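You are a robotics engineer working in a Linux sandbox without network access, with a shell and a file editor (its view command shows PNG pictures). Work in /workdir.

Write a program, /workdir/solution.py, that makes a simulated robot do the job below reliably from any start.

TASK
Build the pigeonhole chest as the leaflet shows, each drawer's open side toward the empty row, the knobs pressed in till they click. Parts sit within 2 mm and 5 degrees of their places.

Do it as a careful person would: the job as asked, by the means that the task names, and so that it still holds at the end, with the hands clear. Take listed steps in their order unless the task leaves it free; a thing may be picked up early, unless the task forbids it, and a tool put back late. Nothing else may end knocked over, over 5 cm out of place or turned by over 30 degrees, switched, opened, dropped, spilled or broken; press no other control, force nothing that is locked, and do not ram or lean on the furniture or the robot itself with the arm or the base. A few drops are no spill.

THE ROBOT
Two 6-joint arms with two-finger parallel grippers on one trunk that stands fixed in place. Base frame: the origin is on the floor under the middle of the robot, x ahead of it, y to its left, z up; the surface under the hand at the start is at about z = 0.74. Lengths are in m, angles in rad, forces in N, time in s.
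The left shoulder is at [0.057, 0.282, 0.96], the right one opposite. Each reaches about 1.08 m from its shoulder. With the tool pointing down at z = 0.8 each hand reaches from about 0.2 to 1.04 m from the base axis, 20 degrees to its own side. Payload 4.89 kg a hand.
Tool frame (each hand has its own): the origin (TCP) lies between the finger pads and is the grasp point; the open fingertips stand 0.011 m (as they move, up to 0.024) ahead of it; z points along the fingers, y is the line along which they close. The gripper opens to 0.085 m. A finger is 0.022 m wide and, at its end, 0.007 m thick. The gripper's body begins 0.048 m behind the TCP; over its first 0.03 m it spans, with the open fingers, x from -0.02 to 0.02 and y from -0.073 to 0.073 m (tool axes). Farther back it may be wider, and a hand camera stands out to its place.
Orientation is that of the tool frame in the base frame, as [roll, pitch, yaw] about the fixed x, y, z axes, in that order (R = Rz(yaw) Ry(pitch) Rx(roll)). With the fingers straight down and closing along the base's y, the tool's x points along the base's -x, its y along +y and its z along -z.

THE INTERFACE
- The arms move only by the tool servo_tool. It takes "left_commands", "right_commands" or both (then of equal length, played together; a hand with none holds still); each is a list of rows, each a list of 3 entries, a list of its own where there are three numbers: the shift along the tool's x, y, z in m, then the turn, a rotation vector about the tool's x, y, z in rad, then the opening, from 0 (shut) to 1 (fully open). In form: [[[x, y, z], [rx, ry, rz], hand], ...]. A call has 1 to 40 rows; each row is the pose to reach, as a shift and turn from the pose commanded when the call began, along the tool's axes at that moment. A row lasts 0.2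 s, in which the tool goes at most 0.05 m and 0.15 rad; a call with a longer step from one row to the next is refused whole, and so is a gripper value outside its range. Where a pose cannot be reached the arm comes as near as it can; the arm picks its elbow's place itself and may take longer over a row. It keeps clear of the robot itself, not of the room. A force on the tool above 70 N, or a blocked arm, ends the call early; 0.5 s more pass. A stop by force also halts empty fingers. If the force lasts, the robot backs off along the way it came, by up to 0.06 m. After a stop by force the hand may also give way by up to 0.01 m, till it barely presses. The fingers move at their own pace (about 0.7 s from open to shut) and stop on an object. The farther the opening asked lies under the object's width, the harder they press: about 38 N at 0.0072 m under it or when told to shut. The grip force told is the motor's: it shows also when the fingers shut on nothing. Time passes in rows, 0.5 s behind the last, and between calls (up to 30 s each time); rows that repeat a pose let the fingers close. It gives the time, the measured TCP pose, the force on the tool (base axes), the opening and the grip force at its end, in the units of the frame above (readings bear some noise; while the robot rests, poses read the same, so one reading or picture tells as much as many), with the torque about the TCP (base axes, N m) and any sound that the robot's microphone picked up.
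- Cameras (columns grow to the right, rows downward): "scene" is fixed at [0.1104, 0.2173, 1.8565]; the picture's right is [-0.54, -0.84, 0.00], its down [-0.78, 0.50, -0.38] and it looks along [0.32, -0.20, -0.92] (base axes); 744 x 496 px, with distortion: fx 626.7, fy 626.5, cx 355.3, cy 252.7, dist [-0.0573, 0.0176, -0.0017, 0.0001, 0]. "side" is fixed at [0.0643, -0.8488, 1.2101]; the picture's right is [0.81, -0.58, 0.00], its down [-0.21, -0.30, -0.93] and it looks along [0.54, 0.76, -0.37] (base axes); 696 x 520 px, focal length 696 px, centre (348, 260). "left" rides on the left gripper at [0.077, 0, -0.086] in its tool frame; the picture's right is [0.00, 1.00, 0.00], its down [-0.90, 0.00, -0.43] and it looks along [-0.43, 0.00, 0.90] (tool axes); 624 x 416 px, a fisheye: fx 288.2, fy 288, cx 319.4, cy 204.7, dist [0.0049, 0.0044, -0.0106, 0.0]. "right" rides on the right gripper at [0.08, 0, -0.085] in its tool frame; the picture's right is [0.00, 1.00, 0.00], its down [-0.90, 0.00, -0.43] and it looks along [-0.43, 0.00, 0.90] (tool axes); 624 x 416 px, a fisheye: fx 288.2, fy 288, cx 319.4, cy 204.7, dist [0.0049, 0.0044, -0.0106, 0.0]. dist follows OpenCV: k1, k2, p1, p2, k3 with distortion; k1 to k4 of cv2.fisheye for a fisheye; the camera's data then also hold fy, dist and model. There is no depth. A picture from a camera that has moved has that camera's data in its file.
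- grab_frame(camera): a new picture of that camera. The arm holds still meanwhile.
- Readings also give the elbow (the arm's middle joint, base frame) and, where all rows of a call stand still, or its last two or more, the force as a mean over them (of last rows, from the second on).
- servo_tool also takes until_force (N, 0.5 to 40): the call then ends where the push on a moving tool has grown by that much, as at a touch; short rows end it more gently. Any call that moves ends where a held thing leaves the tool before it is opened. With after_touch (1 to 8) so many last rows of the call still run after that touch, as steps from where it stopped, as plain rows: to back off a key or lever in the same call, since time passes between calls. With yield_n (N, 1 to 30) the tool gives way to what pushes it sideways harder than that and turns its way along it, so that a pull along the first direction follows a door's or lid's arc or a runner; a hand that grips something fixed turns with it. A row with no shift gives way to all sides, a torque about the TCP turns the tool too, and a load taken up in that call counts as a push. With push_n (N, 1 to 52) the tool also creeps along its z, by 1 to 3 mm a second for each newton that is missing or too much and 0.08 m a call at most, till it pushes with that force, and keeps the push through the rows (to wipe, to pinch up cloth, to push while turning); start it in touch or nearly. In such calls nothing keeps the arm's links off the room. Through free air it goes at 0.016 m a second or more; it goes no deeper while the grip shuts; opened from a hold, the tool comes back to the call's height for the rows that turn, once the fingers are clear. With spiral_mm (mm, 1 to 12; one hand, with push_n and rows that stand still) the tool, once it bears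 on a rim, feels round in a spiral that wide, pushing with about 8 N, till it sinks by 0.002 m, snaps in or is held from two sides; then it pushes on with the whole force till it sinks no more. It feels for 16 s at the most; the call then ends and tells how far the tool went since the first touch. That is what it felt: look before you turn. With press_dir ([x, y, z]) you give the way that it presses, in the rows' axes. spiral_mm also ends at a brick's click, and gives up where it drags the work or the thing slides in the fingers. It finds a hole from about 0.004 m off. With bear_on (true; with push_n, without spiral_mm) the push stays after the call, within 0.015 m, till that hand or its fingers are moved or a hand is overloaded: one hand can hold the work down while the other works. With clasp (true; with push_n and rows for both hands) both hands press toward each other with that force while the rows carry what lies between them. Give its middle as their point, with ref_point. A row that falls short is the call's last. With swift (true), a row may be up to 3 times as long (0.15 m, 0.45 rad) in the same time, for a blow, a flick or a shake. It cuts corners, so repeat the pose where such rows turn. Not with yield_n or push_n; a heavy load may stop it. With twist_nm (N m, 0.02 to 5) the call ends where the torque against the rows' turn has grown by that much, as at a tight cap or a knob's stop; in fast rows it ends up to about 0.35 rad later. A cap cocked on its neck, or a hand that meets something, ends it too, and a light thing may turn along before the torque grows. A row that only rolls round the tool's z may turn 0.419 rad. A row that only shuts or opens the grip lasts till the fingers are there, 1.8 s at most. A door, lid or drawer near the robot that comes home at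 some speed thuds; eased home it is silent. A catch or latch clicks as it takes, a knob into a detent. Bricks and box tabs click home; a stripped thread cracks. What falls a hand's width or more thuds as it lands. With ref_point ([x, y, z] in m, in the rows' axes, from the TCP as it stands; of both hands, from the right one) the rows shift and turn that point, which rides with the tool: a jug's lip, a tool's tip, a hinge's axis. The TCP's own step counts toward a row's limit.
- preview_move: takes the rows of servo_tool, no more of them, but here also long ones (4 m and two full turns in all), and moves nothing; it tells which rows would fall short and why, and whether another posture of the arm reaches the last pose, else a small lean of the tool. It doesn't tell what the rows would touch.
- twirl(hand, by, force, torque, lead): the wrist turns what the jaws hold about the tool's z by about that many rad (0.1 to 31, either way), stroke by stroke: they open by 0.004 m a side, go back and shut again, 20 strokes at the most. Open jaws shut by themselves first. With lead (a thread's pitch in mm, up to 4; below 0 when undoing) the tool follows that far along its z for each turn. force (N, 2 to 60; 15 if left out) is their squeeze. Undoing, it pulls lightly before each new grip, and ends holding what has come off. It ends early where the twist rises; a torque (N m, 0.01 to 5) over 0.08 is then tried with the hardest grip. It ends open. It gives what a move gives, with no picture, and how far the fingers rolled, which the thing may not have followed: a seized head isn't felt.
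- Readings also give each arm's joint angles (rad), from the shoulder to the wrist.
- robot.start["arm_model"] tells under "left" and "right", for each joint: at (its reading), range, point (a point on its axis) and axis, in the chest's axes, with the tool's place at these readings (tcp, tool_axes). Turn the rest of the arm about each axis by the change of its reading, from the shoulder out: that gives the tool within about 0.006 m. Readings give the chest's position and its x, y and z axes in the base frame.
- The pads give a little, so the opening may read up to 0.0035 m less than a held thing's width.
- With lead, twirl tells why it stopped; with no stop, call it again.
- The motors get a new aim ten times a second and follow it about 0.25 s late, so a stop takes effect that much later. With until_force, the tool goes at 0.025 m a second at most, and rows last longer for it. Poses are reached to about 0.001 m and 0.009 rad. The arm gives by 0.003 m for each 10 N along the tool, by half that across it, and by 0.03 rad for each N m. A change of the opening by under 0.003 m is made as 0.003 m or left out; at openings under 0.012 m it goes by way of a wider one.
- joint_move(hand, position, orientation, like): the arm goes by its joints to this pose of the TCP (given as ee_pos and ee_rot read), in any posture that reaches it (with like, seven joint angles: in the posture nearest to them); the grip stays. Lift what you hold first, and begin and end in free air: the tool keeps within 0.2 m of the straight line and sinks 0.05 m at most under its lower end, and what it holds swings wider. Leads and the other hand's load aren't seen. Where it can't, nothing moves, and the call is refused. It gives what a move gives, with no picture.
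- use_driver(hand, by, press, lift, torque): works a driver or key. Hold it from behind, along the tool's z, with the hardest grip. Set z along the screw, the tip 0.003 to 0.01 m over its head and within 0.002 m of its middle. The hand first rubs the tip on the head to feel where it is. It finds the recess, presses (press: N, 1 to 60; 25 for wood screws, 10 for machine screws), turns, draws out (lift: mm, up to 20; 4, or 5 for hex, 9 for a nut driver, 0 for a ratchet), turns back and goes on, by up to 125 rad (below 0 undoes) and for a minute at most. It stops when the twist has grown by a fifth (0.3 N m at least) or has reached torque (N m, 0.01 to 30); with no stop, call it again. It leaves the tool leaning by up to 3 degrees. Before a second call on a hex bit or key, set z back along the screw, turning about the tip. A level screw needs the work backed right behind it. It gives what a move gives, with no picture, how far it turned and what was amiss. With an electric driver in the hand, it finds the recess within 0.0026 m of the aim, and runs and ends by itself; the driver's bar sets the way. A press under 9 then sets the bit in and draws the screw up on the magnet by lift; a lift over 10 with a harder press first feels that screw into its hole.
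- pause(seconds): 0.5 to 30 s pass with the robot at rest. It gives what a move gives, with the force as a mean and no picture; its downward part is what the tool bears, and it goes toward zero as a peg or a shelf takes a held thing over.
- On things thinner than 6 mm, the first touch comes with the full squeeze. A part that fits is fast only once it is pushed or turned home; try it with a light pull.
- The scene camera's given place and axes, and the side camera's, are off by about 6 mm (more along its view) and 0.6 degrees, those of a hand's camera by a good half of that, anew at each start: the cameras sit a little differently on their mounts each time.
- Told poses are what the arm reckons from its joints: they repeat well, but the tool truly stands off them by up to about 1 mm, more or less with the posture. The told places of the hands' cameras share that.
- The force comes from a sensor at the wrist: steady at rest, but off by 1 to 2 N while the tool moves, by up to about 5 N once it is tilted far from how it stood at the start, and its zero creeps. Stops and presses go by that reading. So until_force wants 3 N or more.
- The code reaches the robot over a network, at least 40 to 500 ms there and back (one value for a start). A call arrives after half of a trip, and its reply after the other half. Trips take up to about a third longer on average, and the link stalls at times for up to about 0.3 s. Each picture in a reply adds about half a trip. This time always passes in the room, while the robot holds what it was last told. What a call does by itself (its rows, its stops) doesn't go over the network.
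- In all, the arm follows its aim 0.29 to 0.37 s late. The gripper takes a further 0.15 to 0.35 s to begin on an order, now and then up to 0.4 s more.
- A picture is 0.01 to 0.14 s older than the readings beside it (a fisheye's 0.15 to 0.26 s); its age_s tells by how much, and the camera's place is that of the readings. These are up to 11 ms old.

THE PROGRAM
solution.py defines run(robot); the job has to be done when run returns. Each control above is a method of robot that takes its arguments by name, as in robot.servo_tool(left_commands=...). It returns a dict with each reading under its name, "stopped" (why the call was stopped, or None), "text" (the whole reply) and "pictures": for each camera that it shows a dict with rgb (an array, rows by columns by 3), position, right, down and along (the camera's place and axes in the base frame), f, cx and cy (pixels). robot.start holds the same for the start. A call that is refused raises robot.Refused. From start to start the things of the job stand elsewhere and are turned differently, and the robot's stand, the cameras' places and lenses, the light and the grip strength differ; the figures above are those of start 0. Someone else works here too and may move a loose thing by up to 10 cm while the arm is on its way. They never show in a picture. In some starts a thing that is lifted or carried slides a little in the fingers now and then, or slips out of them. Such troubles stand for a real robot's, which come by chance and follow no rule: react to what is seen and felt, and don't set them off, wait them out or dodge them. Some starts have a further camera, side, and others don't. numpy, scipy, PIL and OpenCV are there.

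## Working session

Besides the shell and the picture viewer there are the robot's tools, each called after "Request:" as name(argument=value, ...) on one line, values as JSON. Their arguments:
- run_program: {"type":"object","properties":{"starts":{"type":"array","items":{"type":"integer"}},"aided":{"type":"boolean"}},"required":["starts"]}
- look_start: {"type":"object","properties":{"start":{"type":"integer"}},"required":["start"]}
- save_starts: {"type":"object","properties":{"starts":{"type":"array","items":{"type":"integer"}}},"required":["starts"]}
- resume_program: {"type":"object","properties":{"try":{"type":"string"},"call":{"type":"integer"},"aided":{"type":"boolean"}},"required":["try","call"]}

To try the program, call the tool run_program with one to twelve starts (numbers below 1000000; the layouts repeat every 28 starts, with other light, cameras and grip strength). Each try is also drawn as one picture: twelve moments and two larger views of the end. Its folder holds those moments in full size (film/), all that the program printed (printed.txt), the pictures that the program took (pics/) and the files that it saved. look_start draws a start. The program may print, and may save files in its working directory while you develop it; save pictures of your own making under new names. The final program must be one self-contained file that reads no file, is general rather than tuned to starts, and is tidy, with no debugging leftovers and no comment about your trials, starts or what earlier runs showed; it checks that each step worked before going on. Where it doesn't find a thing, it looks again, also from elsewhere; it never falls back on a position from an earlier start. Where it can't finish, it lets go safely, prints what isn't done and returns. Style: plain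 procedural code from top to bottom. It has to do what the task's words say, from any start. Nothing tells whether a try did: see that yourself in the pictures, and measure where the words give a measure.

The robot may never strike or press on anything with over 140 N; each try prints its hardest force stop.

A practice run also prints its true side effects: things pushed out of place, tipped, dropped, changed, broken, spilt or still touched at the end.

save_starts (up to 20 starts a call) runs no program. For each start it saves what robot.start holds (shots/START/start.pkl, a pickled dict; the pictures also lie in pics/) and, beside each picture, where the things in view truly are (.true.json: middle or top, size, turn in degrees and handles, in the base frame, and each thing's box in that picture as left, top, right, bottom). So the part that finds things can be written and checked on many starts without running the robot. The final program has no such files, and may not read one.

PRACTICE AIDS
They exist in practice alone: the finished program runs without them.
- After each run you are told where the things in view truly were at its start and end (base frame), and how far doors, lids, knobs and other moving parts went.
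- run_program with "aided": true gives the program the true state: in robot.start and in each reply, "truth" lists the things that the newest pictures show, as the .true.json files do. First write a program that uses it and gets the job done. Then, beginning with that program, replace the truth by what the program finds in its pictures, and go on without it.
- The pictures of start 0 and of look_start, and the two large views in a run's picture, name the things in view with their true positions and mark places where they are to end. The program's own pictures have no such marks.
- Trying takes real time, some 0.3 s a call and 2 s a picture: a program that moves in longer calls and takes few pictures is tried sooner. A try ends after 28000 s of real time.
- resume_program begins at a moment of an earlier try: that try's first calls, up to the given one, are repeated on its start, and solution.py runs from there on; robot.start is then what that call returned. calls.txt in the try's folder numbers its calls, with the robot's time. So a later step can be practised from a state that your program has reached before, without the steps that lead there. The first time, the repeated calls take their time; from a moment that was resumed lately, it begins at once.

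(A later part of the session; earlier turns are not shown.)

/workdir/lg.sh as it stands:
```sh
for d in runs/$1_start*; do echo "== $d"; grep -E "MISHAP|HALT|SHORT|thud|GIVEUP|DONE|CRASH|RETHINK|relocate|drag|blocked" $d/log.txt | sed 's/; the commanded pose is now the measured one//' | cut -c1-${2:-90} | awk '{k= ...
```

Request:
run_program(starts=[112,114,118,120,121,123,124,126,127,128,129,130])

```text
start 112: the program ran to its end; ended at 1715 s after 613 calls; force stops 0; side effects: none; picture: runs/018_start112/film.png
truly, at the start (base frame, m): pigeonhole case middle [0.596, 0.06, 0.782], turned -89.0 degrees; slotted shelf middle [0.56, 0.32, 0.781], turned -90.0 degrees; slotted shelf middle [0.6, 0.32, 0.781], turned -90.0 degrees; slotted upright middle [0.64, 0.32, 0.781], turned -90.0 degrees; slotted upright middle [0.68, 0.32, 0.781], turned -90.0 degrees; small drawer middle [0.636, -0.28, 0.775], turned -167.0 degrees; small drawer middle [0.547, -0.129, 0.775], turned -122.0 degrees; small drawer middle [0.445, -0.122, 0.775], turned -35.0 degrees; small drawer middle [0.673, -0.124, 0.775], turned 108.0 degrees; small drawer middle [0.537, -0.316, 0.775], turned -178.0 degrees; small drawer middle [0.717, -0.413, 0.775], turned 95.0 degrees; edge strip middle [0.45, 0.085, 0.745], turned -96.0 degrees; edge strip middle [0.441, -0.3, 0.745], turned -89.0 degrees; maple knob middle [0.384, 0.161, 0.75], turned -52.0 degrees; maple knob middle [0.509, 0.426, 0.75], turned -63.0 degrees; maple knob middle [0.396, 0.217, 0.75], turned -83.0 degrees
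truly, at the end (base frame, m): pigeonhole case middle [0.596, 0.059, 0.782], turned -89.0 degrees; slotted shelf middle [0.624, 0.059, 0.781], turned 91.0 degrees; slotted shelf middle [0.568, 0.059, 0.781], turned 91.0 degrees; slotted upright middle [0.596, 0.028, 0.781], turned -179.0 degrees; slotted upright middle [0.596, 0.09, 0.781], turned -179.0 degrees; small drawer middle [0.596, 0.058, 0.781], turned -89.0 degrees; small drawer middle [0.651, 0.121, 0.781], turned -89.0 degrees; small drawer middle [0.652, 0.059, 0.781], turned -89.0 degrees; small drawer middle [0.595, 0.12, 0.781], turned -89.0 degrees; small drawer middle [0.597, -0.003, 0.781], turned -90.0 degrees; small drawer middle [0.652, -0.003, 0.781], turned -89.0 degrees; edge strip middle [0.506, 0.059, 0.821], turned -89.0 degrees; edge strip middle [0.686, 0.06, 0.821], turned -89.0 degrees; maple knob middle [0.596, 0.058, 0.823], turned -95.0 degrees; maple knob middle [0.652, 0.059, 0.823], turned 137.0 degrees; maple knob middle [0.595, 0.12, 0.823], turned -150.0 degrees

start 114: the program ran to its end; ended at 1634 s after 598 calls; force stops 0; side effects: none; picture: runs/018_start114/film.png
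truly, at the start (base frame, m): pigeonhole case middle [0.525, 0.05, 0.782], turned -90.0 degrees; slotted shelf middle [0.51, 0.32, 0.781], turned -90.0 degrees; slotted shelf middle [0.55, 0.32, 0.781], turned -90.0 degrees; slotted upright middle [0.59, 0.32, 0.781], turned -90.0 degrees; slotted upright middle [0.63, 0.32, 0.781], turned -90.0 degrees; small drawer middle [0.65, -0.246, 0.775], turned 164.0 degrees; small drawer middle [0.361, -0.047, 0.775], turned -13.0 degrees; small drawer middle [0.492, -0.411, 0.775], turned -134.0 degrees; small drawer middle [0.538, -0.133, 0.775], turned 158.0 degrees; small drawer middle [0.433, -0.186, 0.775], turned -90.0 degrees; small drawer middle [0.651, -0.434, 0.775], turned 159.0 degrees; edge strip middle [0.379, 0.129, 0.745], turned -100.0 degrees; edge strip middle [0.387, -0.361, 0.745], turned -72.0 degrees; maple knob middle [0.459, 0.497, 0.75], turned -163.0 degrees; maple knob middle [0.583, 0.441, 0.75], turned 5.0 degrees; maple knob middle [0.35, 0.33, 0.75], turned 40.0 degrees
truly, at the end (base frame, m): pigeonhole case middle [0.525, 0.05, 0.782], turned -90.0 degrees; slotted shelf middle [0.553, 0.05, 0.781], turned 90.0 degrees; slotted shelf middle [0.496, 0.05, 0.781], turned 90.0 degrees; slotted upright middle [0.525, 0.08, 0.781], turned 180.0 degrees; slotted upright middle [0.525, 0.019, 0.781], turned 180.0 degrees; small drawer middle [0.525, 0.112, 0.781], turned -90.0 degrees; small drawer middle [0.524, -0.012, 0.781], turned -90.0 degrees; small drawer middle [0.581, 0.05, 0.781], turned -90.0 degrees; small drawer middle [0.581, -0.012, 0.781], turned -90.0 degrees; small drawer middle [0.581, 0.112, 0.781], turned -90.0 degrees; small drawer middle [0.525, 0.05, 0.781],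 turned -90.0 degrees; edge strip middle [0.435, 0.05, 0.821], turned -90.0 degrees; edge strip middle [0.615, 0.049, 0.821], turned 90.0 degrees; maple knob middle [0.581, -0.012, 0.823], turned 132.0 degrees; maple knob middle [0.524, -0.012, 0.823], turned 133.0 degrees; maple knob middle [0.525, 0.112, 0.823], turned -147.0 degrees

start 118: the program ran to its end; ended at 1837 s after 693 calls; force stops 0; side effects: none; picture: runs/018_start118/film.png
truly, at the start (base frame, m): pigeonhole case middle [0.575, 0.0, 0.782], turned -90.0 degrees; slotted shelf middle [0.56, 0.27, 0.781], turned -90.0 degrees; slotted shelf middle [0.6, 0.27, 0.781], turned -90.0 degrees; slotted upright middle [0.64, 0.27, 0.781], turned -90.0 degrees; slotted upright middle [0.68, 0.27, 0.781], turned -90.0 degrees; small drawer middle [0.555, -0.202, 0.775], turned -145.0 degrees; small drawer middle [0.694, -0.402, 0.775], turned -162.0 degrees; small drawer middle [0.595, -0.293, 0.775], turned 42.0 degrees; small drawer middle [0.493, -0.302, 0.775], turned -111.0 degrees; small drawer middle [0.496, -0.435, 0.775], turned -153.0 degrees; small drawer middle [0.677, -0.168, 0.775], turned -12.0 degrees; edge strip middle [0.378, -0.185, 0.745], turned 82.0 degrees; edge strip middle [0.432, -0.353, 0.745], turned 91.0 degrees; maple knob middle [0.663, 0.142, 0.75], turned 10.0 degrees; maple knob middle [0.44, 0.366, 0.75], turned -145.0 degrees; maple knob middle [0.427, 0.415, 0.75], turned -109.0 degrees
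truly, at the end (base frame, m): pigeonhole case middle [0.574, -0.001, 0.782], turned -90.0 degrees; slotted shelf middle [0.602, -0.001, 0.781], turned -90.0 degrees; slotted shelf middle [0.546, -0.001, 0.781], turned -90.0 degrees; slotted upright middle [0.574, -0.032, 0.781], turned 0.0 degrees; slotted upright middle [0.574, 0.03, 0.781], turned 0.0 degrees; small drawer middle [0.573, 0.061, 0.781], turned -90.0 degrees; small drawer middle [0.574, -0.001, 0.781], turned -90.0 degrees; small drawer middle [0.63, -0.062, 0.781], turned -90.0 degrees; small drawer middle [0.63, 0.062, 0.781], turned -90.0 degrees; small drawer middle [0.63, -0.001, 0.781], turned -90.0 degrees; small drawer middle [0.575, -0.063, 0.781], turned -90.0 degrees; edge strip middle [0.664, 0.0, 0.821], turned 90.0 degrees; edge strip middle [0.484, -0.001, 0.821], turned -90.0 degrees; maple knob middle [0.575, -0.063, 0.823], turned 170.0 degrees; maple knob middle [0.63, 0.062, 0.823], turned 152.0 degrees; maple knob middle [0.63, -0.062, 0.823], turned 145.0 degrees

start 120: the program ran to its end; ended at 1682 s after 620 calls; force stops 0; side effects: none; picture: runs/018_start120/film.png
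truly, at the start (base frame, m): pigeonhole case middle [0.583, 0.093, 0.782], turned -90.0 degrees; slotted shelf middle [0.56, 0.37, 0.781], turned -90.0 degrees; slotted shelf middle [0.6, 0.37, 0.781], turned -90.0 degrees; slotted upright middle [0.64, 0.37, 0.781], turned -90.0 degrees; slotted upright middle [0.68, 0.37, 0.781], turned -90.0 degrees; small drawer middle [0.752, -0.258, 0.775], turned 18.0 degrees; small drawer middle [0.49, -0.069, 0.775], turned 170.0 degrees; small drawer middle [0.707, -0.161, 0.775], turned -23.0 degrees; small drawer middle [0.604, -0.064, 0.775], turned 160.0 degrees; small drawer middle [0.536, -0.158, 0.775], turned -173.0 degrees; small drawer middle [0.746, -0.366, 0.775], turned -171.0 degrees; edge strip middle [0.442, 0.165, 0.745], turned -89.0 degrees; edge strip middle [0.46, -0.309, 0.745], turned -52.0 degrees; maple knob middle [0.49, 0.536, 0.75], turned 20.0 degrees; maple knob middle [0.604, 0.539, 0.75], turned 163.0 degrees; maple knob middle [0.523, 0.262, 0.75], turned -107.0 degrees
truly, at the end (base frame, m): pigeonhole case middle [0.583, 0.093, 0.782], turned -90.0 degrees; slotted shelf middle [0.611, 0.093, 0.781], turned 90.0 degrees; slotted shelf middle [0.555, 0.093, 0.781], turned 90.0 degrees; slotted upright middle [0.583, 0.124, 0.781], turned 180.0 degrees; slotted upright middle [0.583, 0.062, 0.781], turned 180.0 degrees; small drawer middle [0.583, 0.031, 0.781], turned -90.0 degrees; small drawer middle [0.64, 0.155, 0.781], turned -90.0 degrees; small drawer middle [0.639, 0.031, 0.781], turned -90.0 degrees; small drawer middle [0.639, 0.093, 0.781], turned -90.0 degrees; small drawer middle [0.583, 0.155, 0.781], turned -90.0 degrees; small drawer middle [0.583, 0.094, 0.781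], turned -90.0 degrees; edge strip middle [0.493, 0.093, 0.821], turned -90.0 degrees; edge strip middle [0.674, 0.092, 0.821], turned 90.0 degrees; maple knob middle [0.583, 0.094, 0.823], turned 121.0 degrees; maple knob middle [0.64, 0.155, 0.823], turned 143.0 degrees; maple knob middle [0.583, 0.031, 0.823], turned -170.0 degrees

start 121: the program ran to its end; ended at 1845 s after 709 calls; force stops 2, the hardest at 80 N; side effects: pressed on the robot itself with the arm or base; picture: runs/018_start121/film.png
truly, at the start (base frame, m): pigeonhole case middle [0.69, -0.081, 0.782], turned -83.0 degrees; slotted shelf middle [0.66, 0.17, 0.781], turned -90.0 degrees; slotted shelf middle [0.7, 0.17, 0.781], turned -90.0 degrees; slotted upright middle [0.74, 0.17, 0.781], turned -90.0 degrees; slotted upright middle [0.78, 0.17, 0.781], turned -90.0 degrees; small drawer middle [0.799, -0.416, 0.775], turned -94.0 degrees; small drawer middle [0.56, -0.548, 0.775], turned 135.0 degrees; small drawer middle [0.765, -0.622, 0.775], turned 143.0 degrees; small drawer middle [0.668, -0.272, 0.775], turned 12.0 degrees; small drawer middle [0.677, -0.42, 0.775], turned -105.0 degrees; small drawer middle [0.561, -0.252, 0.775], turned 89.0 degrees; edge strip middle [0.531, -0.039, 0.745], turned -78.0 degrees; edge strip middle [0.488, -0.326, 0.745], turned -96.0 degrees; maple knob middle [0.679, 0.344, 0.75], turned 120.0 degrees; maple knob middle [0.609, 0.069, 0.75], turned 3.0 degrees; maple knob middle [0.54, 0.348, 0.75], turned -32.0 degrees
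truly, at the end (base frame, m): pigeonhole case middle [0.69, -0.081, 0.782], turned -83.0 degrees; slotted shelf middle [0.718, -0.078, 0.781], turned -83.0 degrees; slotted shelf middle [0.662, -0.085, 0.781], turned -83.0 degrees; slotted upright middle [0.694, -0.112, 0.781], turned 7.0 degrees; slotted upright middle [0.686, -0.05, 0.781], turned 7.0 degrees; small drawer middle [0.754, -0.136, 0.781], turned -83.0 degrees; small drawer middle [0.682, -0.02, 0.781], turned -83.0 degrees; small drawer middle [0.698, -0.143, 0.781], turned -83.0 degrees; small drawer middle [0.69, -0.081, 0.781], turned -83.0 degrees; small drawer middle [0.746, -0.074, 0.781], turned -83.0 degrees; small drawer middle [0.738, -0.013, 0.781], turned -83.0 degrees; edge strip middle [0.601, -0.093, 0.821], turned -83.0 degrees; edge strip middle [0.78, -0.07, 0.821], turned -83.0 degrees; maple knob middle [0.746, -0.074, 0.823], turned 142.0 degrees; maple knob middle [0.682, -0.02, 0.823], turned 112.0 degrees; maple knob middle [0.754, -0.136, 0.823], turned 140.0 degrees

start 123: the program ran to its end; ended at 1653 s after 638 calls; force stops 0; side effects: none; picture: runs/018_start123/film.png
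truly, at the start (base frame, m): pigeonhole case middle [0.71, -0.019, 0.782], turned -96.0 degrees; slotted shelf middle [0.66, 0.27, 0.781], turned -90.0 degrees; slotted shelf middle [0.7, 0.27, 0.781], turned -90.0 degrees; slotted upright middle [0.74, 0.27, 0.781], turned -90.0 degrees; slotted upright middle [0.78, 0.27, 0.781], turned -90.0 degrees; small drawer middle [0.786, -0.245, 0.775], turned 157.0 degrees; small drawer middle [0.56, -0.189, 0.775], turned -80.0 degrees; small drawer middle [0.624, -0.43, 0.775], turned -76.0 degrees; small drawer middle [0.687, -0.197, 0.775], turned 73.0 degrees; small drawer middle [0.854, -0.409, 0.775], turned -144.0 degrees; small drawer middle [0.59, -0.343, 0.775], turned -119.0 degrees; edge strip middle [0.486, -0.002, 0.745], turned -91.0 degrees; edge strip middle [0.492, -0.407, 0.745], turned 102.0 degrees; maple knob middle [0.743, 0.419, 0.75], turned 62.0 degrees; maple knob middle [0.497, 0.144, 0.75], turned 8.0 degrees; maple knob middle [0.64, 0.14, 0.75], turned -157.0 degrees
truly, at the end (base frame, m): pigeonhole case middle [0.709, -0.02, 0.782], turned -96.0 degrees; slotted shelf middle [0.736, -0.023, 0.781], turned -96.0 degrees; slotted shelf middle [0.68, -0.017, 0.781], turned -96.0 degrees; slotted upright middle [0.705, -0.05, 0.781], turned -6.0 degrees; slotted upright middle [0.712, 0.011, 0.781], turned -6.0 degrees; small drawer middle [0.701, -0.081, 0.781], turned -96.0 degrees; small drawer middle [0.771, 0.036, 0.781], turned -96.0 degrees; small drawer middle [0.757, -0.088, 0.781], turned -96.0 degrees; small drawer middle [0.716, 0.042, 0.781], turned -96.0 degrees; small drawer middle [0.709, -0.019, 0.781], turned -96.0 degrees; small drawer middle [0.764, -0.026,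 0.781], turned -96.0 degrees; edge strip middle [0.799, -0.03, 0.821], turned -96.0 degrees; edge strip middle [0.619, -0.01, 0.821], turned -96.0 degrees; maple knob middle [0.716, 0.042, 0.823], turned 130.0 degrees; maple knob middle [0.764, -0.026, 0.823], turned 127.0 degrees; maple knob middle [0.757, -0.088, 0.823], turned 131.0 degrees

start 124: the program ran to its end; ended at 1552 s after 586 calls; force stops 0; side effects: none; picture: runs/018_start124/film.png
truly, at the start (base frame, m): pigeonhole case middle [0.695, -0.012, 0.782], turned -89.0 degrees; slotted shelf middle [0.66, 0.27, 0.781], turned -90.0 degrees; slotted shelf middle [0.7, 0.27, 0.781], turned -90.0 degrees; slotted upright middle [0.74, 0.27, 0.781], turned -90.0 degrees; slotted upright middle [0.78, 0.27, 0.781], turned -90.0 degrees; small drawer middle [0.672, -0.385, 0.775], turned 179.0 degrees; small drawer middle [0.582, -0.199, 0.775], turned 176.0 degrees; small drawer middle [0.647, -0.296, 0.775], turned 51.0 degrees; small drawer middle [0.753, -0.191, 0.775], turned -73.0 degrees; small drawer middle [0.908, -0.345, 0.775], turned 27.0 degrees; small drawer middle [0.649, -0.474, 0.775], turned -121.0 degrees; edge strip middle [0.56, 0.045, 0.745], turned -87.0 degrees; edge strip middle [0.516, -0.329, 0.745], turned -93.0 degrees; maple knob middle [0.694, 0.145, 0.75], turned 26.0 degrees; maple knob middle [0.75, 0.389, 0.75], turned 84.0 degrees; maple knob middle [0.502, 0.107, 0.75], turned 43.0 degrees
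truly, at the end (base frame, m): pigeonhole case middle [0.695, -0.013, 0.782], turned -89.0 degrees; slotted shelf middle [0.723, -0.012, 0.781], turned -89.0 degrees; slotted shelf middle [0.667, -0.013, 0.781], turned -89.0 degrees; slotted upright middle [0.696, -0.044, 0.781], turned 1.0 degrees; slotted upright middle [0.694, 0.018, 0.781], turned 1.0 degrees; small drawer middle [0.694, -0.013, 0.781], turned -89.0 degrees; small drawer middle [0.693, 0.049, 0.781], turned -89.0 degrees; small drawer middle [0.751, -0.012, 0.781], turned -89.0 degrees; small drawer middle [0.752, -0.074, 0.781], turned -89.0 degrees; small drawer middle [0.697, -0.075, 0.781], turned -89.0 degrees; small drawer middle [0.749, 0.051, 0.781], turned -89.0 degrees; edge strip middle [0.605, -0.015, 0.821], turned -89.0 degrees; edge strip middle [0.785, -0.011, 0.821], turned 91.0 degrees; maple knob middle [0.693, 0.049, 0.823], turned 165.0 degrees; maple knob middle [0.694, -0.013, 0.823], turned 138.0 degrees; maple knob middle [0.751, -0.012, 0.823], turned 137.0 degrees

start 126: the program ran to its end; ended at 1826 s after 702 calls; force stops 1, the hardest at 89 N; side effects: none; picture: runs/018_start126/film.png
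truly, at the start (base frame, m): pigeonhole case middle [0.516, -0.106, 0.782], turned -98.0 degrees; slotted shelf middle [0.51, 0.17, 0.781], turned -90.0 degrees; slotted shelf middle [0.55, 0.17, 0.781], turned -90.0 degrees; slotted upright middle [0.59, 0.17, 0.781], turned -90.0 degrees; slotted upright middle [0.63, 0.17, 0.781], turned -90.0 degrees; small drawer middle [0.639, -0.589, 0.775], turned 5.0 degrees; small drawer middle [0.58, -0.284, 0.775], turned -51.0 degrees; small drawer middle [0.637, -0.392, 0.775], turned -18.0 degrees; small drawer middle [0.523, -0.45, 0.775], turned 91.0 degrees; small drawer middle [0.463, -0.542, 0.775], turned 47.0 degrees; small drawer middle [0.723, -0.416, 0.775], turned -160.0 degrees; edge strip middle [0.346, -0.122, 0.745], turned -101.0 degrees; edge strip middle [0.366, -0.416, 0.745], turned 81.0 degrees; maple knob middle [0.439, 0.291, 0.75], turned 155.0 degrees; maple knob middle [0.337, 0.069, 0.75], turned 40.0 degrees; maple knob middle [0.35, 0.31, 0.75], turned 15.0 degrees
truly, at the end (base frame, m): pigeonhole case middle [0.516, -0.105, 0.782], turned -98.0 degrees; slotted shelf middle [0.544, -0.109, 0.781], turned -98.0 degrees; slotted shelf middle [0.488, -0.101, 0.781], turned -98.0 degrees; slotted upright middle [0.512, -0.135, 0.781], turned 172.0 degrees; slotted upright middle [0.521, -0.074, 0.781], turned 172.0 degrees; small drawer middle [0.525, -0.043, 0.781], turned -98.0 degrees; small drawer middle [0.563, -0.174, 0.781], turned -98.0 degrees; small drawer middle [0.507, -0.166, 0.781], turned -98.0 degrees; small drawer middle [0.572, -0.112, 0.781], turned -98.0 degrees; small drawer middle [0.581, -0.051, 0.781], turned -98.0 degrees; small drawer middle [0.516, -0.104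, 0.781], turned -98.0 degrees; edge strip middle [0.427, -0.092, 0.821], turned -98.0 degrees; edge strip middle [0.606, -0.117, 0.821], turned -98.0 degrees; maple knob middle [0.563, -0.174, 0.823], turned 130.0 degrees; maple knob middle [0.572, -0.112, 0.823], turned 126.0 degrees; maple knob middle [0.516, -0.104, 0.823], turned 109.0 degrees

start 127: the program ran to its end; ended at 3305 s after 968 calls; force stops 0; side effects: none; picture: runs/018_start127/film.png
truly, at the start (base frame, m): pigeonhole case middle [0.525, -0.05, 0.782], turned -90.0 degrees; slotted shelf middle [0.51, 0.22, 0.781], turned -90.0 degrees; slotted shelf middle [0.55, 0.22, 0.781], turned -90.0 degrees; slotted upright middle [0.59, 0.22, 0.781], turned -90.0 degrees; slotted upright middle [0.63, 0.22, 0.781], turned -90.0 degrees; small drawer middle [0.613, -0.513, 0.775], turned -153.0 degrees; small drawer middle [0.386, -0.527, 0.775], turned 1.0 degrees; small drawer middle [0.444, -0.317, 0.775], turned 138.0 degrees; small drawer middle [0.65, -0.361, 0.775], turned 136.0 degrees; small drawer middle [0.551, -0.245, 0.775], turned 119.0 degrees; small drawer middle [0.561, -0.419, 0.775], turned 2.0 degrees; edge strip middle [0.367, 0.017, 0.745], turned -110.0 degrees; edge strip middle [0.365, -0.314, 0.745], turned -96.0 degrees; maple knob middle [0.471, 0.243, 0.75], turned -64.0 degrees; maple knob middle [0.446, 0.113, 0.75], turned -71.0 degrees; maple knob middle [0.385, 0.311, 0.75], turned 139.0 degrees
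truly, at the end (base frame, m): 
Not finished: a knob could not be fitted. Still to fit: 1 x knob.

start 128: the program ran to its end; ended at 1808 s after 635 calls; force stops 0; side effects: none; picture: runs/018_start128/film.png
truly, at the start (base frame, m): pigeonhole case middle [0.635, 0.069, 0.782], turned 84.0 degrees; slotted shelf middle [0.61, 0.32, 0.781], turned -90.0 degrees; slotted shelf middle [0.65, 0.32, 0.781], turned -90.0 degrees; slotted upright middle [0.69, 0.32, 0.781], turned -90.0 degrees; slotted upright middle [0.73, 0.32, 0.781], turned -90.0 degrees; small drawer middle [0.508, -0.099, 0.775], turned 21.0 degrees; small drawer middle [0.544, -0.203, 0.775], turned -171.0 degrees; small drawer middle [0.64, -0.168, 0.775], turned 60.0 degrees; small drawer middle [0.812, -0.299, 0.775], turned 178.0 degrees; small drawer middle [0.585, -0.401, 0.775], turned 21.0 degrees; small drawer middle [0.633, -0.282, 0.775], turned -130.0 degrees; edge strip middle [0.485, 0.061, 0.745], turned 93.0 degrees; edge strip middle [0.452, -0.376, 0.745], turned -97.0 degrees; maple knob middle [0.502, 0.465, 0.75], turned -79.0 degrees; maple knob middle [0.824, 0.296, 0.75], turned 162.0 degrees; maple knob middle [0.495, 0.221, 0.75], turned 47.0 degrees
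truly, at the end (base frame, m): pigeonhole case middle [0.634, 0.069, 0.782], turned 84.0 degrees; slotted shelf middle [0.662, 0.065, 0.781], turned 84.0 degrees; slotted shelf middle [0.606, 0.072, 0.781], turned 84.0 degrees; slotted upright middle [0.63, 0.037, 0.781], turned 174.0 degrees; slotted upright middle [0.637, 0.1, 0.781], turned 174.0 degrees; small drawer middle [0.696, 0.124, 0.781], turned -97.0 degrees; small drawer middle [0.641, 0.13, 0.781], turned -97.0 degrees; small drawer middle [0.683, 0.0, 0.781], turned -96.0 degrees; small drawer middle [0.627, 0.007, 0.781], turned -96.0 degrees; small drawer middle [0.634, 0.069, 0.781], turned -96.0 degrees; small drawer middle [0.69, 0.061, 0.781], turned -97.0 degrees; edge strip middle [0.545, 0.079, 0.821], turned 84.0 degrees; edge strip middle [0.724, 0.058, 0.821], turned 84.0 degrees; maple knob middle [0.696, 0.124, 0.823], turned 126.0 degrees; maple knob middle [0.634, 0.069, 0.823], turned 149.0 degrees; maple knob middle [0.683, 0.0, 0.823], turned 131.0 degrees

start 129: the program ran to its end; ended at 1929 s after 634 calls; force stops 0; side effects: none; picture: runs/018_start129/film.png
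truly, at the start (base frame, m): pigeonhole case middle [0.603, 0.079, 0.782], turned 8.0 degrees; slotted shelf middle [0.56, 0.37, 0.781], turned -90.0 degrees; slotted shelf middle [0.6, 0.37, 0.781], turned -90.0 degrees; slotted upright middle [0.64, 0.37, 0.781], turned -90.0 degrees; slotted upright middle [0.68, 0.37, 0.781], turned -90.0 degrees; small drawer middle [0.661, -0.107, 0.775], turned 74.0 degrees; small drawer middle [0.433, -0.321, 0.775], turned -146.0 degrees; small drawer middle [0.737, -0.318, 0.775], turned -85.0 degrees; small drawer middle [0.55, -0.128, 0.775], turned -63.0 degrees; small drawer middle [0.59, -0.372, 0.775], turned -84.0 degrees; small drawer middle [0.551, -0.273, 0.775], turned 47.0 degrees; edge strip middle [0.383, 0.169, 0.745], turned -93.0 degrees; edge strip middle [0.396, -0.085, 0.745], turned 83.0 degrees; maple knob middle [0.545, 0.511, 0.75], turned 173.0 degrees; maple knob middle [0.526, 0.239, 0.75], turned -45.0 degrees; maple knob middle [0.644, 0.517, 0.75], turned 74.0 degrees
truly, at the end (base frame, m): pigeonhole case middle [0.602, 0.078, 0.782], turned 8.0 degrees; slotted shelf middle [0.607, 0.051, 0.781], turned -172.0 degrees; slotted shelf middle [0.598, 0.106, 0.781], turned -172.0 degrees; slotted upright middle [0.572, 0.074, 0.781], turned 98.0 degrees; slotted upright middle [0.633, 0.083, 0.781], turned 99.0 degrees; small drawer middle [0.663, 0.088, 0.781], turned -171.0 degrees; small drawer middle [0.603, 0.079, 0.781], turned -171.0 degrees; small drawer middle [0.55, 0.014, 0.781], turned -171.0 degrees; small drawer middle [0.672, 0.032, 0.781], turned -171.0 degrees; small drawer middle [0.611, 0.023, 0.781], turned -171.0 degrees; small drawer middle [0.541, 0.07, 0.781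], turned -172.0 degrees; edge strip middle [0.615, -0.011, 0.821], turned -172.0 degrees; edge strip middle [0.589, 0.167, 0.821], turned -171.0 degrees; maple knob middle [0.672, 0.032, 0.823], turned 145.0 degrees; maple knob middle [0.663, 0.088, 0.823], turned 146.0 degrees; maple knob middle [0.611, 0.023, 0.823], turned 144.0 degrees

start 130: the program ran to its end; ended at 1681 s after 639 calls; force stops 0; side effects: none; picture: runs/018_start130/film.png
truly, at the start (base frame, m): pigeonhole case middle [0.504, -0.01, 0.782], turned 178.0 degrees; slotted shelf middle [0.51, 0.22, 0.781], turned -90.0 degrees; slotted shelf middle [0.55, 0.22, 0.781], turned -90.0 degrees; slotted upright middle [0.59, 0.22, 0.781], turned -90.0 degrees; slotted upright middle [0.63, 0.22, 0.781], turned -90.0 degrees; small drawer middle [0.484, -0.221, 0.775], turned -120.0 degrees; small drawer middle [0.581, -0.566, 0.775], turned -142.0 degrees; small drawer middle [0.525, -0.403, 0.775], turned 77.0 degrees; small drawer middle [0.6, -0.254, 0.775], turned 70.0 degrees; small drawer middle [0.641, -0.358, 0.775], turned 13.0 degrees; small drawer middle [0.432, -0.39, 0.775], turned -110.0 degrees; edge strip middle [0.348, -0.084, 0.745], turned -92.0 degrees; edge strip middle [0.339, -0.328, 0.745], turned -77.0 degrees; maple knob middle [0.338, 0.079, 0.75], turned 78.0 degrees; maple knob middle [0.471, 0.163, 0.75], turned -38.0 degrees; maple knob middle [0.713, 0.245, 0.75], turned -13.0 degrees
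truly, at the end (base frame, m): pigeonhole case middle [0.504, -0.009, 0.782], turned 178.0 degrees; slotted shelf middle [0.505, 0.019, 0.781], turned 178.0 degrees; slotted shelf middle [0.503, -0.037, 0.781], turned 178.0 degrees; slotted upright middle [0.535, -0.01, 0.781], turned -92.0 degrees; slotted upright middle [0.473, -0.008, 0.781], turned -93.0 degrees; small drawer middle [0.569, 0.044, 0.781], turned -2.0 degrees; small drawer middle [0.442, -0.007, 0.781], turned -2.0 degrees; small drawer middle [0.444, 0.049, 0.781], turned -2.0 degrees; small drawer middle [0.506, 0.047, 0.781], turned -2.0 degrees; small drawer middle [0.504, -0.009, 0.781], turned -2.0 degrees; small drawer middle [0.566, -0.012, 0.781], turned -2.0 degrees; edge strip middle [0.501, -0.099, 0.821], turned 178.0 degrees; edge strip middle [0.508, 0.081, 0.821], turned -2.0 degrees; maple knob middle [0.506, 0.047, 0.823], turned -139.0 degrees; maple knob middle [0.444, 0.049, 0.823], turned 94.0 degrees; maple knob middle [0.504, -0.009, 0.823], turned 106.0 degrees
Not finished: a knob does not sit right. Still to fit: 1 x knob.
```

```bash
cd /workdir && sh lg.sh 018 130
```

```text
== runs/018_start112
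 486 v58 drag left [-0.00 0.00 0.03 2.22 2.22 -0.00] [0.0 25.0 0.0 0.0 0.0 -50.0]
1222 v138 SHORT ['right hand out of reach, approached as far as the arm can: row 3 (row 3: the arm would meet the other arm; short
1224 v138 MISHAP something is in the way
1420 v158 SHORT ['right hand out of reach, approached as far as the arm can: row 3 (row 3: the arm would meet the other arm; short
1422 v158 MISHAP something is in the way
1442 v161 relocate knob left [0.38 0.17 0.75 -0.00 -0.00 -0.90] [0.00 0.00 0.02 0.00 3.14 0.00] [0.45 -0.15 0.75 0.00 0.00 3.14]
1587 v174 relocate knob right [0.40 0.22 0.75 0.00 0.00 -1.44] [0.00 -0.00 0.02 -3.14 0.00 0.00] [0.48 -0.21 0.75 0.00 0.00 2.62]
1702 v183 DONE
== runs/018_start114
1181 v141 relocate knob left [0.40 0.42 0.75 0.03 0.27 -0.12] [0.01 -0.00 0.02 -2.22 2.22 0.00] [0.39 0.51 0.75 -0.00 -0.00 -2.62]
1379 v157 relocate knob left [0.47 0.34 0.75 0.00 -0.00 1.28] [0.01 0.00 0.02 1.87 2.52 -0.00] [0.48 0.51 0.75 -0.00 -0.00 -2.09]
1501 v168 relocate knob right [0.34 0.32 0.75 -0.00 0.00 0.72] [0.00 0.00 0.02 1.11 2.94 -0.00] [0.42 -0.18 0.75 0.00 0.00 3.14]
1622 v179 DONE
== runs/018_start118
 484 v64 SHORT ['left hand out of reach, approached as far as the arm can: row 17 (row 17: the arm would meet the other arm; short
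 488 v64 MISHAP the arm did not get there
1133 v141 relocate knob left [0.42 0.12 0.75 -0.25 0.19 1.87] [0.00 -0.00 0.02 -3.14 0.00 0.00] [0.54 0.45 0.75 -0.00 -0.00 -2.09]
1249 v152 relocate knob left [0.45 0.37 0.75 0.34 0.08 -2.52] [0.01 -0.00 0.02 2.72 1.57 -0.00] [0.45 0.48 0.75 -0.00 -0.00 -2.62]
1400 v177 relocate knob left [0.65 0.14 0.75 0.01 0.27 0.25] [0.01 -0.00 0.02 2.48 1.93 -0.00] [0.84 0.30 0.75 0.00 0.00 -0.52]
1540 v192 relocate knob left [0.40 0.27 0.75 0.00 0.00 -2.11] [0.01 -0.00 0.02 -2.73 1.55 0.00] [0.45 0.48 0.75 -0.00 -0.00 -2.62]
1584 v194 relocate knob left [0.52 0.33 0.75 0.25 0.19 -1.84] [0.01 -0.00 0.02 -2.51 1.89 0.00] [0.54 0.45 0.75 -0.00 -0.00 -2.09]
1594 v195 RETHINK
1594 v195 relocate knob left [0.52 0.33 0.75 -0.00 -0.00 -2.00] [0.01 0.00 0.02 -2.64 1.70 0.00] [0.54 0.45 0.75 -0.00 -0.00 -2.09
1602 v196 RETHINK
1602 v196 relocate knob left [0.52 0.33 0.75 0.27 0.15 -1.82] [0.01 0.00 0.02 -2.50 1.90 0.00] [0.54 0.45 0.75 -0.00 -0.00 -2.09]
1718 v210 MISHAP the part is not where it was
1826 v220 DONE
== runs/018_start120
1186 v139 relocate knob left [0.39 0.19 0.75 -0.31 0.13 2.34] [0.00 -0.00 0.02 -3.14 0.00 0.00] [0.45 -0.12 0.75 0.00 0.00 2.62]
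1305 v150 relocate knob left [0.60 0.24 0.75 -0.00 0.00 1.71] [0.00 -0.00 0.02 -3.14 0.00 0.00] [0.63 0.54 0.75 -0.00 -0.00 -1.57]
1420 v159 relocate knob left [0.48 0.53 0.75 -0.05 0.26 0.42] [0.00 0.00 0.02 0.00 3.14 0.00] [0.48 0.57 0.75 -0.00 -0.00 -2.09]
1558 v176 relocate knob right [0.52 0.27 0.75 -0.00 -0.00 -1.88] [0.00 -0.00 0.02 -3.14 0.00 0.00] [0.57 -0.15 0.75 0.00 0.00 2.62
1670 v185 DONE
== runs/018_start121
 940 v120 SHORT ['right hand out of reach, approached as far as the arm can: row 32 (row 32: the arm would meet the other arm; sho
 947 v120 MISHAP the arm did not get there
1142 v138 SHORT ['right hand out of reach, approached as far as the arm can: row 1 (row 1: the arm would meet the other arm; short
     (+7)
1160 v152 MISHAP the part could not be lined up
1160 v152 SHORT ['left hand out of reach, approached as far as the arm can: row 10 (row 10: the arm would meet the other arm; shor
1163 v152 SHORT ['right hand out of reach, approached as far as the arm can: row 1 (row 1: the arm would meet the other arm; short
     (+1)
1177 v152 SHORT ['left hand out of reach, approached as far as the arm can: row 2 (row 2: the arm would meet the other arm; short 
1178 v153 SHORT ['right hand out of reach, approached as far as the arm can: row 2 (row 2: the arm would meet the other arm; short
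     (+1)
1184 v154 SHORT ['left hand out of reach, approached as far as the arm can: row 2 (row 2: the arm would meet the other arm; short 
     (+1)
1213 v155 HALT  stopped in row 6 (left hand): the force on the tool passed its limit at 80 N (the readings are from after the stop
1215 v155 MISHAP the arm did not get there
1215 v155 SHORT ['right hand out of reach, approached as far as the arm can: row 4 (row 4: the arm would meet the other arm; short
1216 v155 SHORT ['left hand out of reach, approached as far as the arm can: row 13 (row 13: the arm would meet the other arm; shor
1220 v156 SHORT ['right hand out of reach, approached as far as the arm can: row 2 (row 2: the arm would meet the other arm; short
1223 v156 HALT  stopped in row 14 (right hand): the force on the tool passed its limit at 76 N (the readings are from after the st
1227 v157 SHORT ['right hand out of reach, approached as far as the arm can: row 6 (row 6: the arm would meet the other arm; short
1229 v157 SHORT ['left hand out of reach, approached as far as the arm can: row 2 (row 2: the arm would meet the other arm; short 
     (+1)
1255 v158 SHORT ['right hand out of reach, approached as far as the arm can: row 8 (row 8: the arm would meet the other arm; short
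1258 v158 MISHAP the arm did not get there
1258 v158 HALT  stopped in row 6 (right hand): the arm was blocked (forearm on the other arm)
1258 v158 SHORT ['right hand out of reach, approached as far as the arm can: row 6 (row 6: the arm would meet the other arm; short
1259 v158 SHORT ['left hand out of reach, approached as far as the arm can: row 2 (row 2: the arm would meet the other arm; short 
1260 v159 SHORT ['right hand out of reach, approached as far as the arm can: row 1 (row 1: the arm would meet the other arm; short
     (+1)
1268 v160 SHORT ['left hand out of reach, approached as far as the arm can: row 15 (row 15: the arm would meet the other arm; shor
1272 v161 SHORT ['right hand out of reach, approached as far as the arm can: row 2 (row 2: the arm would meet the other arm; short
1273 v161 SHORT ['left hand out of reach, approached as far as the arm can: row 2 (row 2: the arm would meet the other arm; short 
1274 v162 SHORT ['right hand out of reach, approached as far as the arm can: row 2 (row 2: the arm would meet the other arm; short
     (+1)
1303 v163 SHORT ['left hand out of reach, approached as far as the arm can: row 2 (row 2: the arm would meet the other arm; short 
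1304 v164 SHORT ['right hand out of reach, approached as far as the arm can: row 2 (row 2: the arm would meet the other arm; short
1305 v164 SHORT ['left hand out of reach, approached as far as the arm can: row 7 (row 7: the arm would meet the other arm; short 
1333 v170 relocate knob left [0.50 0.13 0.75 -0.39 0.03 2.89] [0.00 0.00 0.02 3.12 0.36 -0.00] [0.63 0.36 0.75 -0.00 -0.00 -2.09]
1460 v179 relocate knob right [0.48 0.32 0.75 0.04 0.27 -0.30] [0.00 0.01 0.02 -2.53 1.86 0.00] [0.54 -0.33 0.75 0.00 0.00 2.62]
1568 v190 relocate knob left [0.49 0.30 0.75 0.04 0.27 -0.32] [0.00 0.00 0.02 0.00 3.14 0.00] [0.54 0.36 0.75 -0.00 -0.00 -2.09]
1584 v191 MISHAP the part is not where it was
1598 v194 relocate knob left [0.95 0.17 0.75 0.26 0.17 -1.83] [0.00 -0.01 0.02 -1.44 2.49 0.22] [0.90 0.30 0.75 -0.00 -0.00 -1.57]
1716 v203 relocate knob left [0.60 0.07 0.75 -0.00 0.00 0.07] [0.01 0.00 0.02 2.22 2.22 -0.00] [0.60 0.36 0.75 -0.00 -0.00 -2.09]
1833 v214 DONE
== runs/018_start123
1414 v181 relocate knob left [0.61 0.20 0.75 0.10 0.26 -0.95] [0.01 -0.00 0.02 -1.43 2.80 0.00] [0.66 0.45 0.75 -0.00 -0.00 -2.09]
1528 v190 relocate knob right [0.56 0.11 0.75 0.00 0.00 -2.46] [0.00 -0.00 0.02 -3.14 0.00 0.00] [0.54 -0.21 0.75 0.00 0.00 2.62]
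1642 v201 DONE
== runs/018_start124
 386 v46 MISHAP the part is not where it was
1339 v158 relocate knob left [0.69 0.14 0.75 -0.00 0.00 0.46] [0.01 0.01 0.02 2.06 2.06 -0.31] [0.69 0.45 0.75 -0.00 -0.00 -2.09]
1391 v160 MISHAP no such part is in sight
1540 v176 DONE
== runs/018_start126
 487 v65 HALT  stopped in row 25 (left hand): the force on the tool passed its limit at 89 N (the readings are from after the stop
 493 v67 SHORT ['left hand out of reach, approached as far as the arm can: row 3 (row 3: the arm would meet the other arm; short b
     (+6)
 504 v79 MISHAP the part could not be lined up
1223 v165 SHORT ['right hand out of reach, approached as far as the arm can: row 23 (row 23: the arm would meet the other arm; sho
1228 v165 MISHAP the arm did not get there
1343 v175 SHORT ['right hand out of reach, approached as far as the arm can: row 24 (row 24: the arm would meet the other arm; sho
1349 v175 MISHAP the arm did not get there
1372 v178 relocate knob right [0.63 0.05 0.75 -0.02 0.27 0.35] [0.01 0.00 0.02 0.00 3.14 0.00] [0.48 0.39 0.75 0.00 0.00 3.14]
1418 v179 SHORT ['right hand out of reach, approached as far as the arm can: row 30 (row 30: the arm would meet the other arm; sho
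     (+1)
1426 v179 SOUND ['heard: thud']
1430 v179 SHORT ['right hand out of reach, approached as far as the arm can: row 19 (row 19: the arm would meet the other arm; sho
     (+1)
1437 v180 MISHAP the arm did not get there
1553 v192 relocate knob left [0.34 0.31 0.75 -0.00 0.00 0.26] [0.00 0.00 0.02 0.00 3.14 0.00] [0.39 0.36 0.75 -0.00 -0.00 -2.62]
1703 v217 relocate knob left [0.47 0.20 0.75 0.00 -0.00 1.29] [0.01 -0.00 0.02 1.88 2.52 -0.00] [0.48 0.36 0.75 -0.00 -0.00 -2.62]
1813 v226 DONE
== runs/018_start127
 514 v67 MISHAP the part is not where it was
1136 v146 relocate knob left [0.35 0.24 0.75 -0.00 0.00 1.88] [0.01 0.00 0.02 2.54 1.85 -0.00] [0.45 0.42 0.75 -0.00 -0.00 -2.62]
1186 v149 MISHAP the part is not where it was
     (+1)
1244 v156 relocate knob left [0.45 0.42 0.75 0.00 0.00 -2.60] [0.00 -0.00 0.02 -3.14 0.00 0.00] [0.45 0.42 0.75 0.00 0.00 3.14]
1300 v158 relocate knob right [0.39 0.31 0.75 -0.32 0.15 2.53] [0.01 -0.00 0.02 1.47 2.77 -0.00] [0.39 0.42 0.75 -0.00 -0.00 -2.62
1324 v159 SHORT ['right hand out of reach, approached as far as the arm can: row 10 (row 10: the arm would meet the other arm; sho
     (+1)
1328 v159 SOUND ['heard: thud, thud, thud']
1331 v159 SHORT ['right hand out of reach, approached as far as the arm can: row 6 (row 6: the arm would meet the other arm; short
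1401 v169 relocate knob left [0.47 0.25 0.75 0.22 0.19 -1.31] [0.01 0.00 0.02 -1.92 2.49 0.00] [0.51 0.39 0.75 -0.00 -0.00 -2.62]
1419 v170 RETHINK
1419 v170 relocate knob left [0.47 0.25 0.75 0.00 0.00 -1.12] [0.01 0.00 0.02 -1.66 2.67 0.00] [0.51 0.39 0.75 -0.00 -0.00 -2.62]
1515 v179 MISHAP no such part is in sight
1568 v188 relocate knob left [0.59 0.09 0.75 -0.25 0.19 1.91] [0.01 -0.00 0.02 -3.11 0.00 0.47] [0.78 0.30 0.75 0.00 0.00 -0.52]
1713 v197 MISHAP no such part is in sight
1765 v206 MISHAP there is no room for the fingers
     (+22)
3269 v347 GIVEUP a knob could not be fitted
== runs/018_start128
 517 v60 drag left [-0.00 -0.00 0.03 -2.22 2.22 0.00] [0.0 -25.0 0.0 0.0 -0.0 50.0]
1475 v156 SHORT ['right hand out of reach, approached as far as the arm can: row 6 (row 6: the arm would meet the other arm; short
1477 v156 SHORT ['left hand out of reach, approached as far as the arm can: row 2 (row 2: the arm would meet the other arm; short 
1479 v158 SHORT ['right hand out of reach, approached as far as the arm can: row 1 (row 1: the arm would meet the other arm; short
     (+6)
1496 v170 MISHAP the part could not be lined up
1529 v173 relocate knob left [0.83 0.29 0.75 0.00 -0.00 2.84] [0.01 -0.01 0.02 -2.37 1.75 0.36] [0.87 0.39 0.75 -0.00 -0.00 -1.57]
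1668 v182 relocate knob left [0.44 0.22 0.75 0.14 0.24 -1.14] [0.01 -0.00 0.02 -2.22 2.22 0.00] [0.48 0.51 0.75 -0.00 -0.00 -2.09]
1795 v197 DONE
== runs/018_start129
1229 v124 SHORT ['right hand out of reach, approached as far as the arm can: row 15 (row 15: the arm would meet the other arm; sho
1233 v124 MISHAP the arm did not get there
1493 v157 relocate knob right [0.46 0.23 0.75 -0.00 0.00 1.00] [0.00 0.00 0.02 0.00 3.14 0.00] [0.57 -0.15 0.75 0.00 0.00 2.62]
1619 v166 relocate knob left [0.72 0.33 0.75 0.01 0.27 0.30] [0.00 -0.00 0.02 0.46 3.11 -0.00] [0.81 0.48 0.75 -0.00 -0.00 -1.57]
1747 v175 relocate knob left [0.78 0.34 0.75 -0.00 0.00 1.57] [0.01 -0.00 0.02 -3.11 0.00 0.47] [0.84 0.45 0.75 0.00 0.00 -1.05]
1917 v196 DONE
== runs/018_start130
1181 v146 RETHINK
1256 v153 relocate knob left [0.70 0.25 0.75 0.00 0.00 -0.23] [0.00 0.00 0.02 0.00 3.14 0.00] [0.78 0.27 0.75 -0.00 -0.00 -2.09]
1373 v166 relocate knob right [0.40 0.12 0.75 -0.13 0.25 1.14] [-0.00 -0.00 0.02 -0.59 3.09 0.00] [0.45 -0.24 0.75 -0.00 -0.00 -2.
1425 v168 relocate knob left [0.46 0.17 0.75 0.00 0.00 -0.74] [0.01 -0.00 0.02 -1.13 2.93 0.00] [0.51 0.39 0.75 0.00 0.00 2.09]
1542 v177 relocate knob right [0.45 -0.24 0.75 0.29 0.15 -2.16] [0.00 -0.00 0.02 -3.14 0.00 0.00] [0.45 -0.24 0.75 0.00 0.00 3.14]
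1670 v190 GIVEUP a knob does not sit right
```

```bash
cd /workdir && cat kin.py; grep -B6 -A3 -m1 "^1142" runs/018_start121/log.txt | cut -c1-260; grep -B6 -A3 -m1 HALT runs/018_start126/log.txt | cut -c1-260; grep -B5 -A2 -m1 SHORT runs/018_start128/log.txt | cut -c1-260; tail -22 runs/018_start130/log.txt | cut -c1-200
```

```text
from lib import *
np.set_printoptions(precision=3,suppress=True)
M=pickle.load(open('shots/0/start.pkl','rb'))['arm_model']
def fk(h,q):
    m=M[h]; T=np.eye(4)
    for k,j in enumerate((0,1,3,4,5,6)):
        p=np.array(m['point'][j]); T=T@pose(p,np.array(m['axis'][j])*(q[k]-m['at'][j]))@pose(-p)
    E=pose(m['tcp']); E[:3,:3]=np.array(m['tool_axes']).T
    return pose((0,0,0.96))@T@E
def ik(h,T,q=None):
    q=np.array(M[h]['at'])[[0,1,3,4,5,6]] if q is None else q; A=fk(h,q)
    for S in line(h,A,T,0.1):
        r=least_squares(lambda q:twist(inv(S)@fk(h,q))*(1,1,1,.3,.3,.3),q); q=r.x
    return q,np.abs(r.fun).max()
if __name__=='__main__':
    for run,k in (('016_start85',158),('016_start91',154),('016_start88',147)):
        v=V(run,k); T=v['tool']; print(twist(T),ik('left',T),slack('left',T),first_wrist_joint('left',T), twist(inv(T)@state['aim']['left']))
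1118 v137 SOUND ['heard: snap']
1120 v137 pushed [-2.00 0.10 25.00] -1.863
1123 v137 PRESSED knob 25 -1.463  snap
1124 v137 PLAN knob right 2.974 [0.48 0.32 0.75 0.01 0.27 -0.24] [-0.01 0.00 0.02 2.85 -0.00 1.32]
1134 v138 hover knob 0.5493 0.8476 1 [-0.2 -0.7 0.1 19.3 3.5 15.0]
1140 v138 closed 0.0196 27.9 [-0.10 2.80 2.30]
1142 v138 SHORT ['right hand out of reach, approached as far as the arm can: row 1 (row 1: the arm would meet the other arm; short by 0.009 m and 0.0 rad)']
1150 v140 case 0.7516 [1.1 -1.2 -1.0 -1.3 0.7 -8.5]
1150 v140 case 0.7529 [-1.8 0.6 -0.3 3.4 4.9 1.1]
1150 v140   in hand 0.7057 [-0.8 -0.1 1.7 9.2 -51.9 -4.2 0.9] [108]
 452 v64 OFF strip [0.3 -0.1 0.9 -3.5 0.5 2.8] [-0.3 0.0 -0.4 -0.2 2.2 -1.6] 1.78
 454 v64 down strip 1.492 [0.20 -0.10 1.50]
 467 v64 PRESSED strip 0 -0.463 
 468 v64 PLAN strip left 2.805 [0.35 -0.12 0.74 0.00 -0.00 1.38] [-0.09 -0.00 0.03 -3.14 0.00 0.00]
 476 v65 hover strip 0.8546 0.7404 0.6065 [0.2 0.6 0.0 -0.1 -0.0 -0.8]
 483 v65 closed 0.018 24 [0.20 0.40 0.00]
 487 v65 HALT  stopped in row 25 (left hand): the force on the tool passed its limit at 89 N (the readings are from after the stop) (hand on the other arm); the commanded pose is now the measured one
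 493 v67 case 0.67 [-1.5 -2.7 2.6 6.6 -5.9 5.3]
 493 v67 case 0.8527 [-1.4 -0.9 -1.0 3.4 1.0 3.1]
 493 v67   in hand 0.5146 [1.4 0.3 -1.2 -0.0 23.2 -2.2 -2.5] [90, 36]
1451 v155 pushed [-3.70 1.80 24.40] -1.463
1454 v155 PRESSED knob 25 -1.063  snap
1456 v155 PLAN knob right 3.152 [0.44 0.22 0.75 0.15 0.24 -1.06] [-0.01 0.00 0.02 2.85 -0.00 1.32]
1465 v156 hover knob 0.5223 0.7335 1 [-0.9 -0.8 -0.0 -12.2 3.5 23.6]
1473 v156 closed 0.0201 37.5 [-1.10 0.40 -0.30]
1475 v156 SHORT ['right hand out of reach, approached as far as the arm can: row 6 (row 6: the arm would meet the other arm; short by 0.015 m and 0.122 rad)']
1477 v156 SHORT ['left hand out of reach, approached as far as the arm can: row 2 (row 2: the arm would meet the other arm; short by 0.006 m and 0.035 rad)']
1479 v158 case 0.7639 [-1.3 -0.5 -0.9 0.4 -1.4 0.8]
1613 v186 off [-1.3 -0.9 1.3 13.6 -7.9 2.2]
1616 v188 case 0.5722 [-0.4 -0.0 -1.1 4.4 -4.1 0.8]
1616 v188 case 0.671 [-1.8 -2.1 0.1 -3.0 -7.5 -6.7]
1616 v188   in hand 0.3008 [-0.0 -0.1 0.2 -12.8 -14.9 3.6 0.6] [104, 45]
1616 v188   in hand 0.2815 [-0.9 -0.1 1.0 -11.6 14.5 3.5 1.2] [107, 47]
1616 v188   in hand 0.3008 [-0.0 -0.1 0.2 -12.8 -14.9 3.6 0.6] [104, 45]
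1616 v188 off [0.6 0.7 -0.6 13.8 -10.6 -6.1]
1627 v188 jiggled [0.40 0.10 1.10] [-0.02 0.03 -0.04]
1629 v190 case 0.6178 [0.2 -0.0 -1.2 3.0 -5.0 0.0]
1629 v190 case 0.6719 [-1.4 -2.1 0.0 -2.9 -6.8 -7.6]
1629 v190   in hand 0.4205 [-0.3 0.1 0.3 -5.5 -27.7 0.6 0.4] [68, 27]
1629 v190   in hand 0.4205 [-0.3 0.1 0.3 -5.5 -27.7 0.6 0.4] [68, 27]
1629 v190   in hand 0.4205 [-0.3 0.1 0.3 -5.5 -27.7 0.6 0.4] [68, 27]
1629 v190 OFF knob [1.2 1.3 0.5 20.9 -38.4 -5.5] [0.1 -0.1 -0.4 -0.7 27.5 -6.4] -0.008524
1632 v190 down knob 0.2558 [0.50 -0.50 1.40]
1646 v190 pushed [0.80 2.50 23.90] -2.863
1649 v190 PRESSED knob 25 -2.063 
1656 v190 pushed [-0.20 1.40 33.50] -3.063
1658 v190 PRESSED knob 35 -2.263 
1665 v190 pushed [-0.70 0.80 47.50] -3.463
1668 v190 PRESSED knob 48 -2.163 
1670 v190 GIVEUP a knob does not sit right
```

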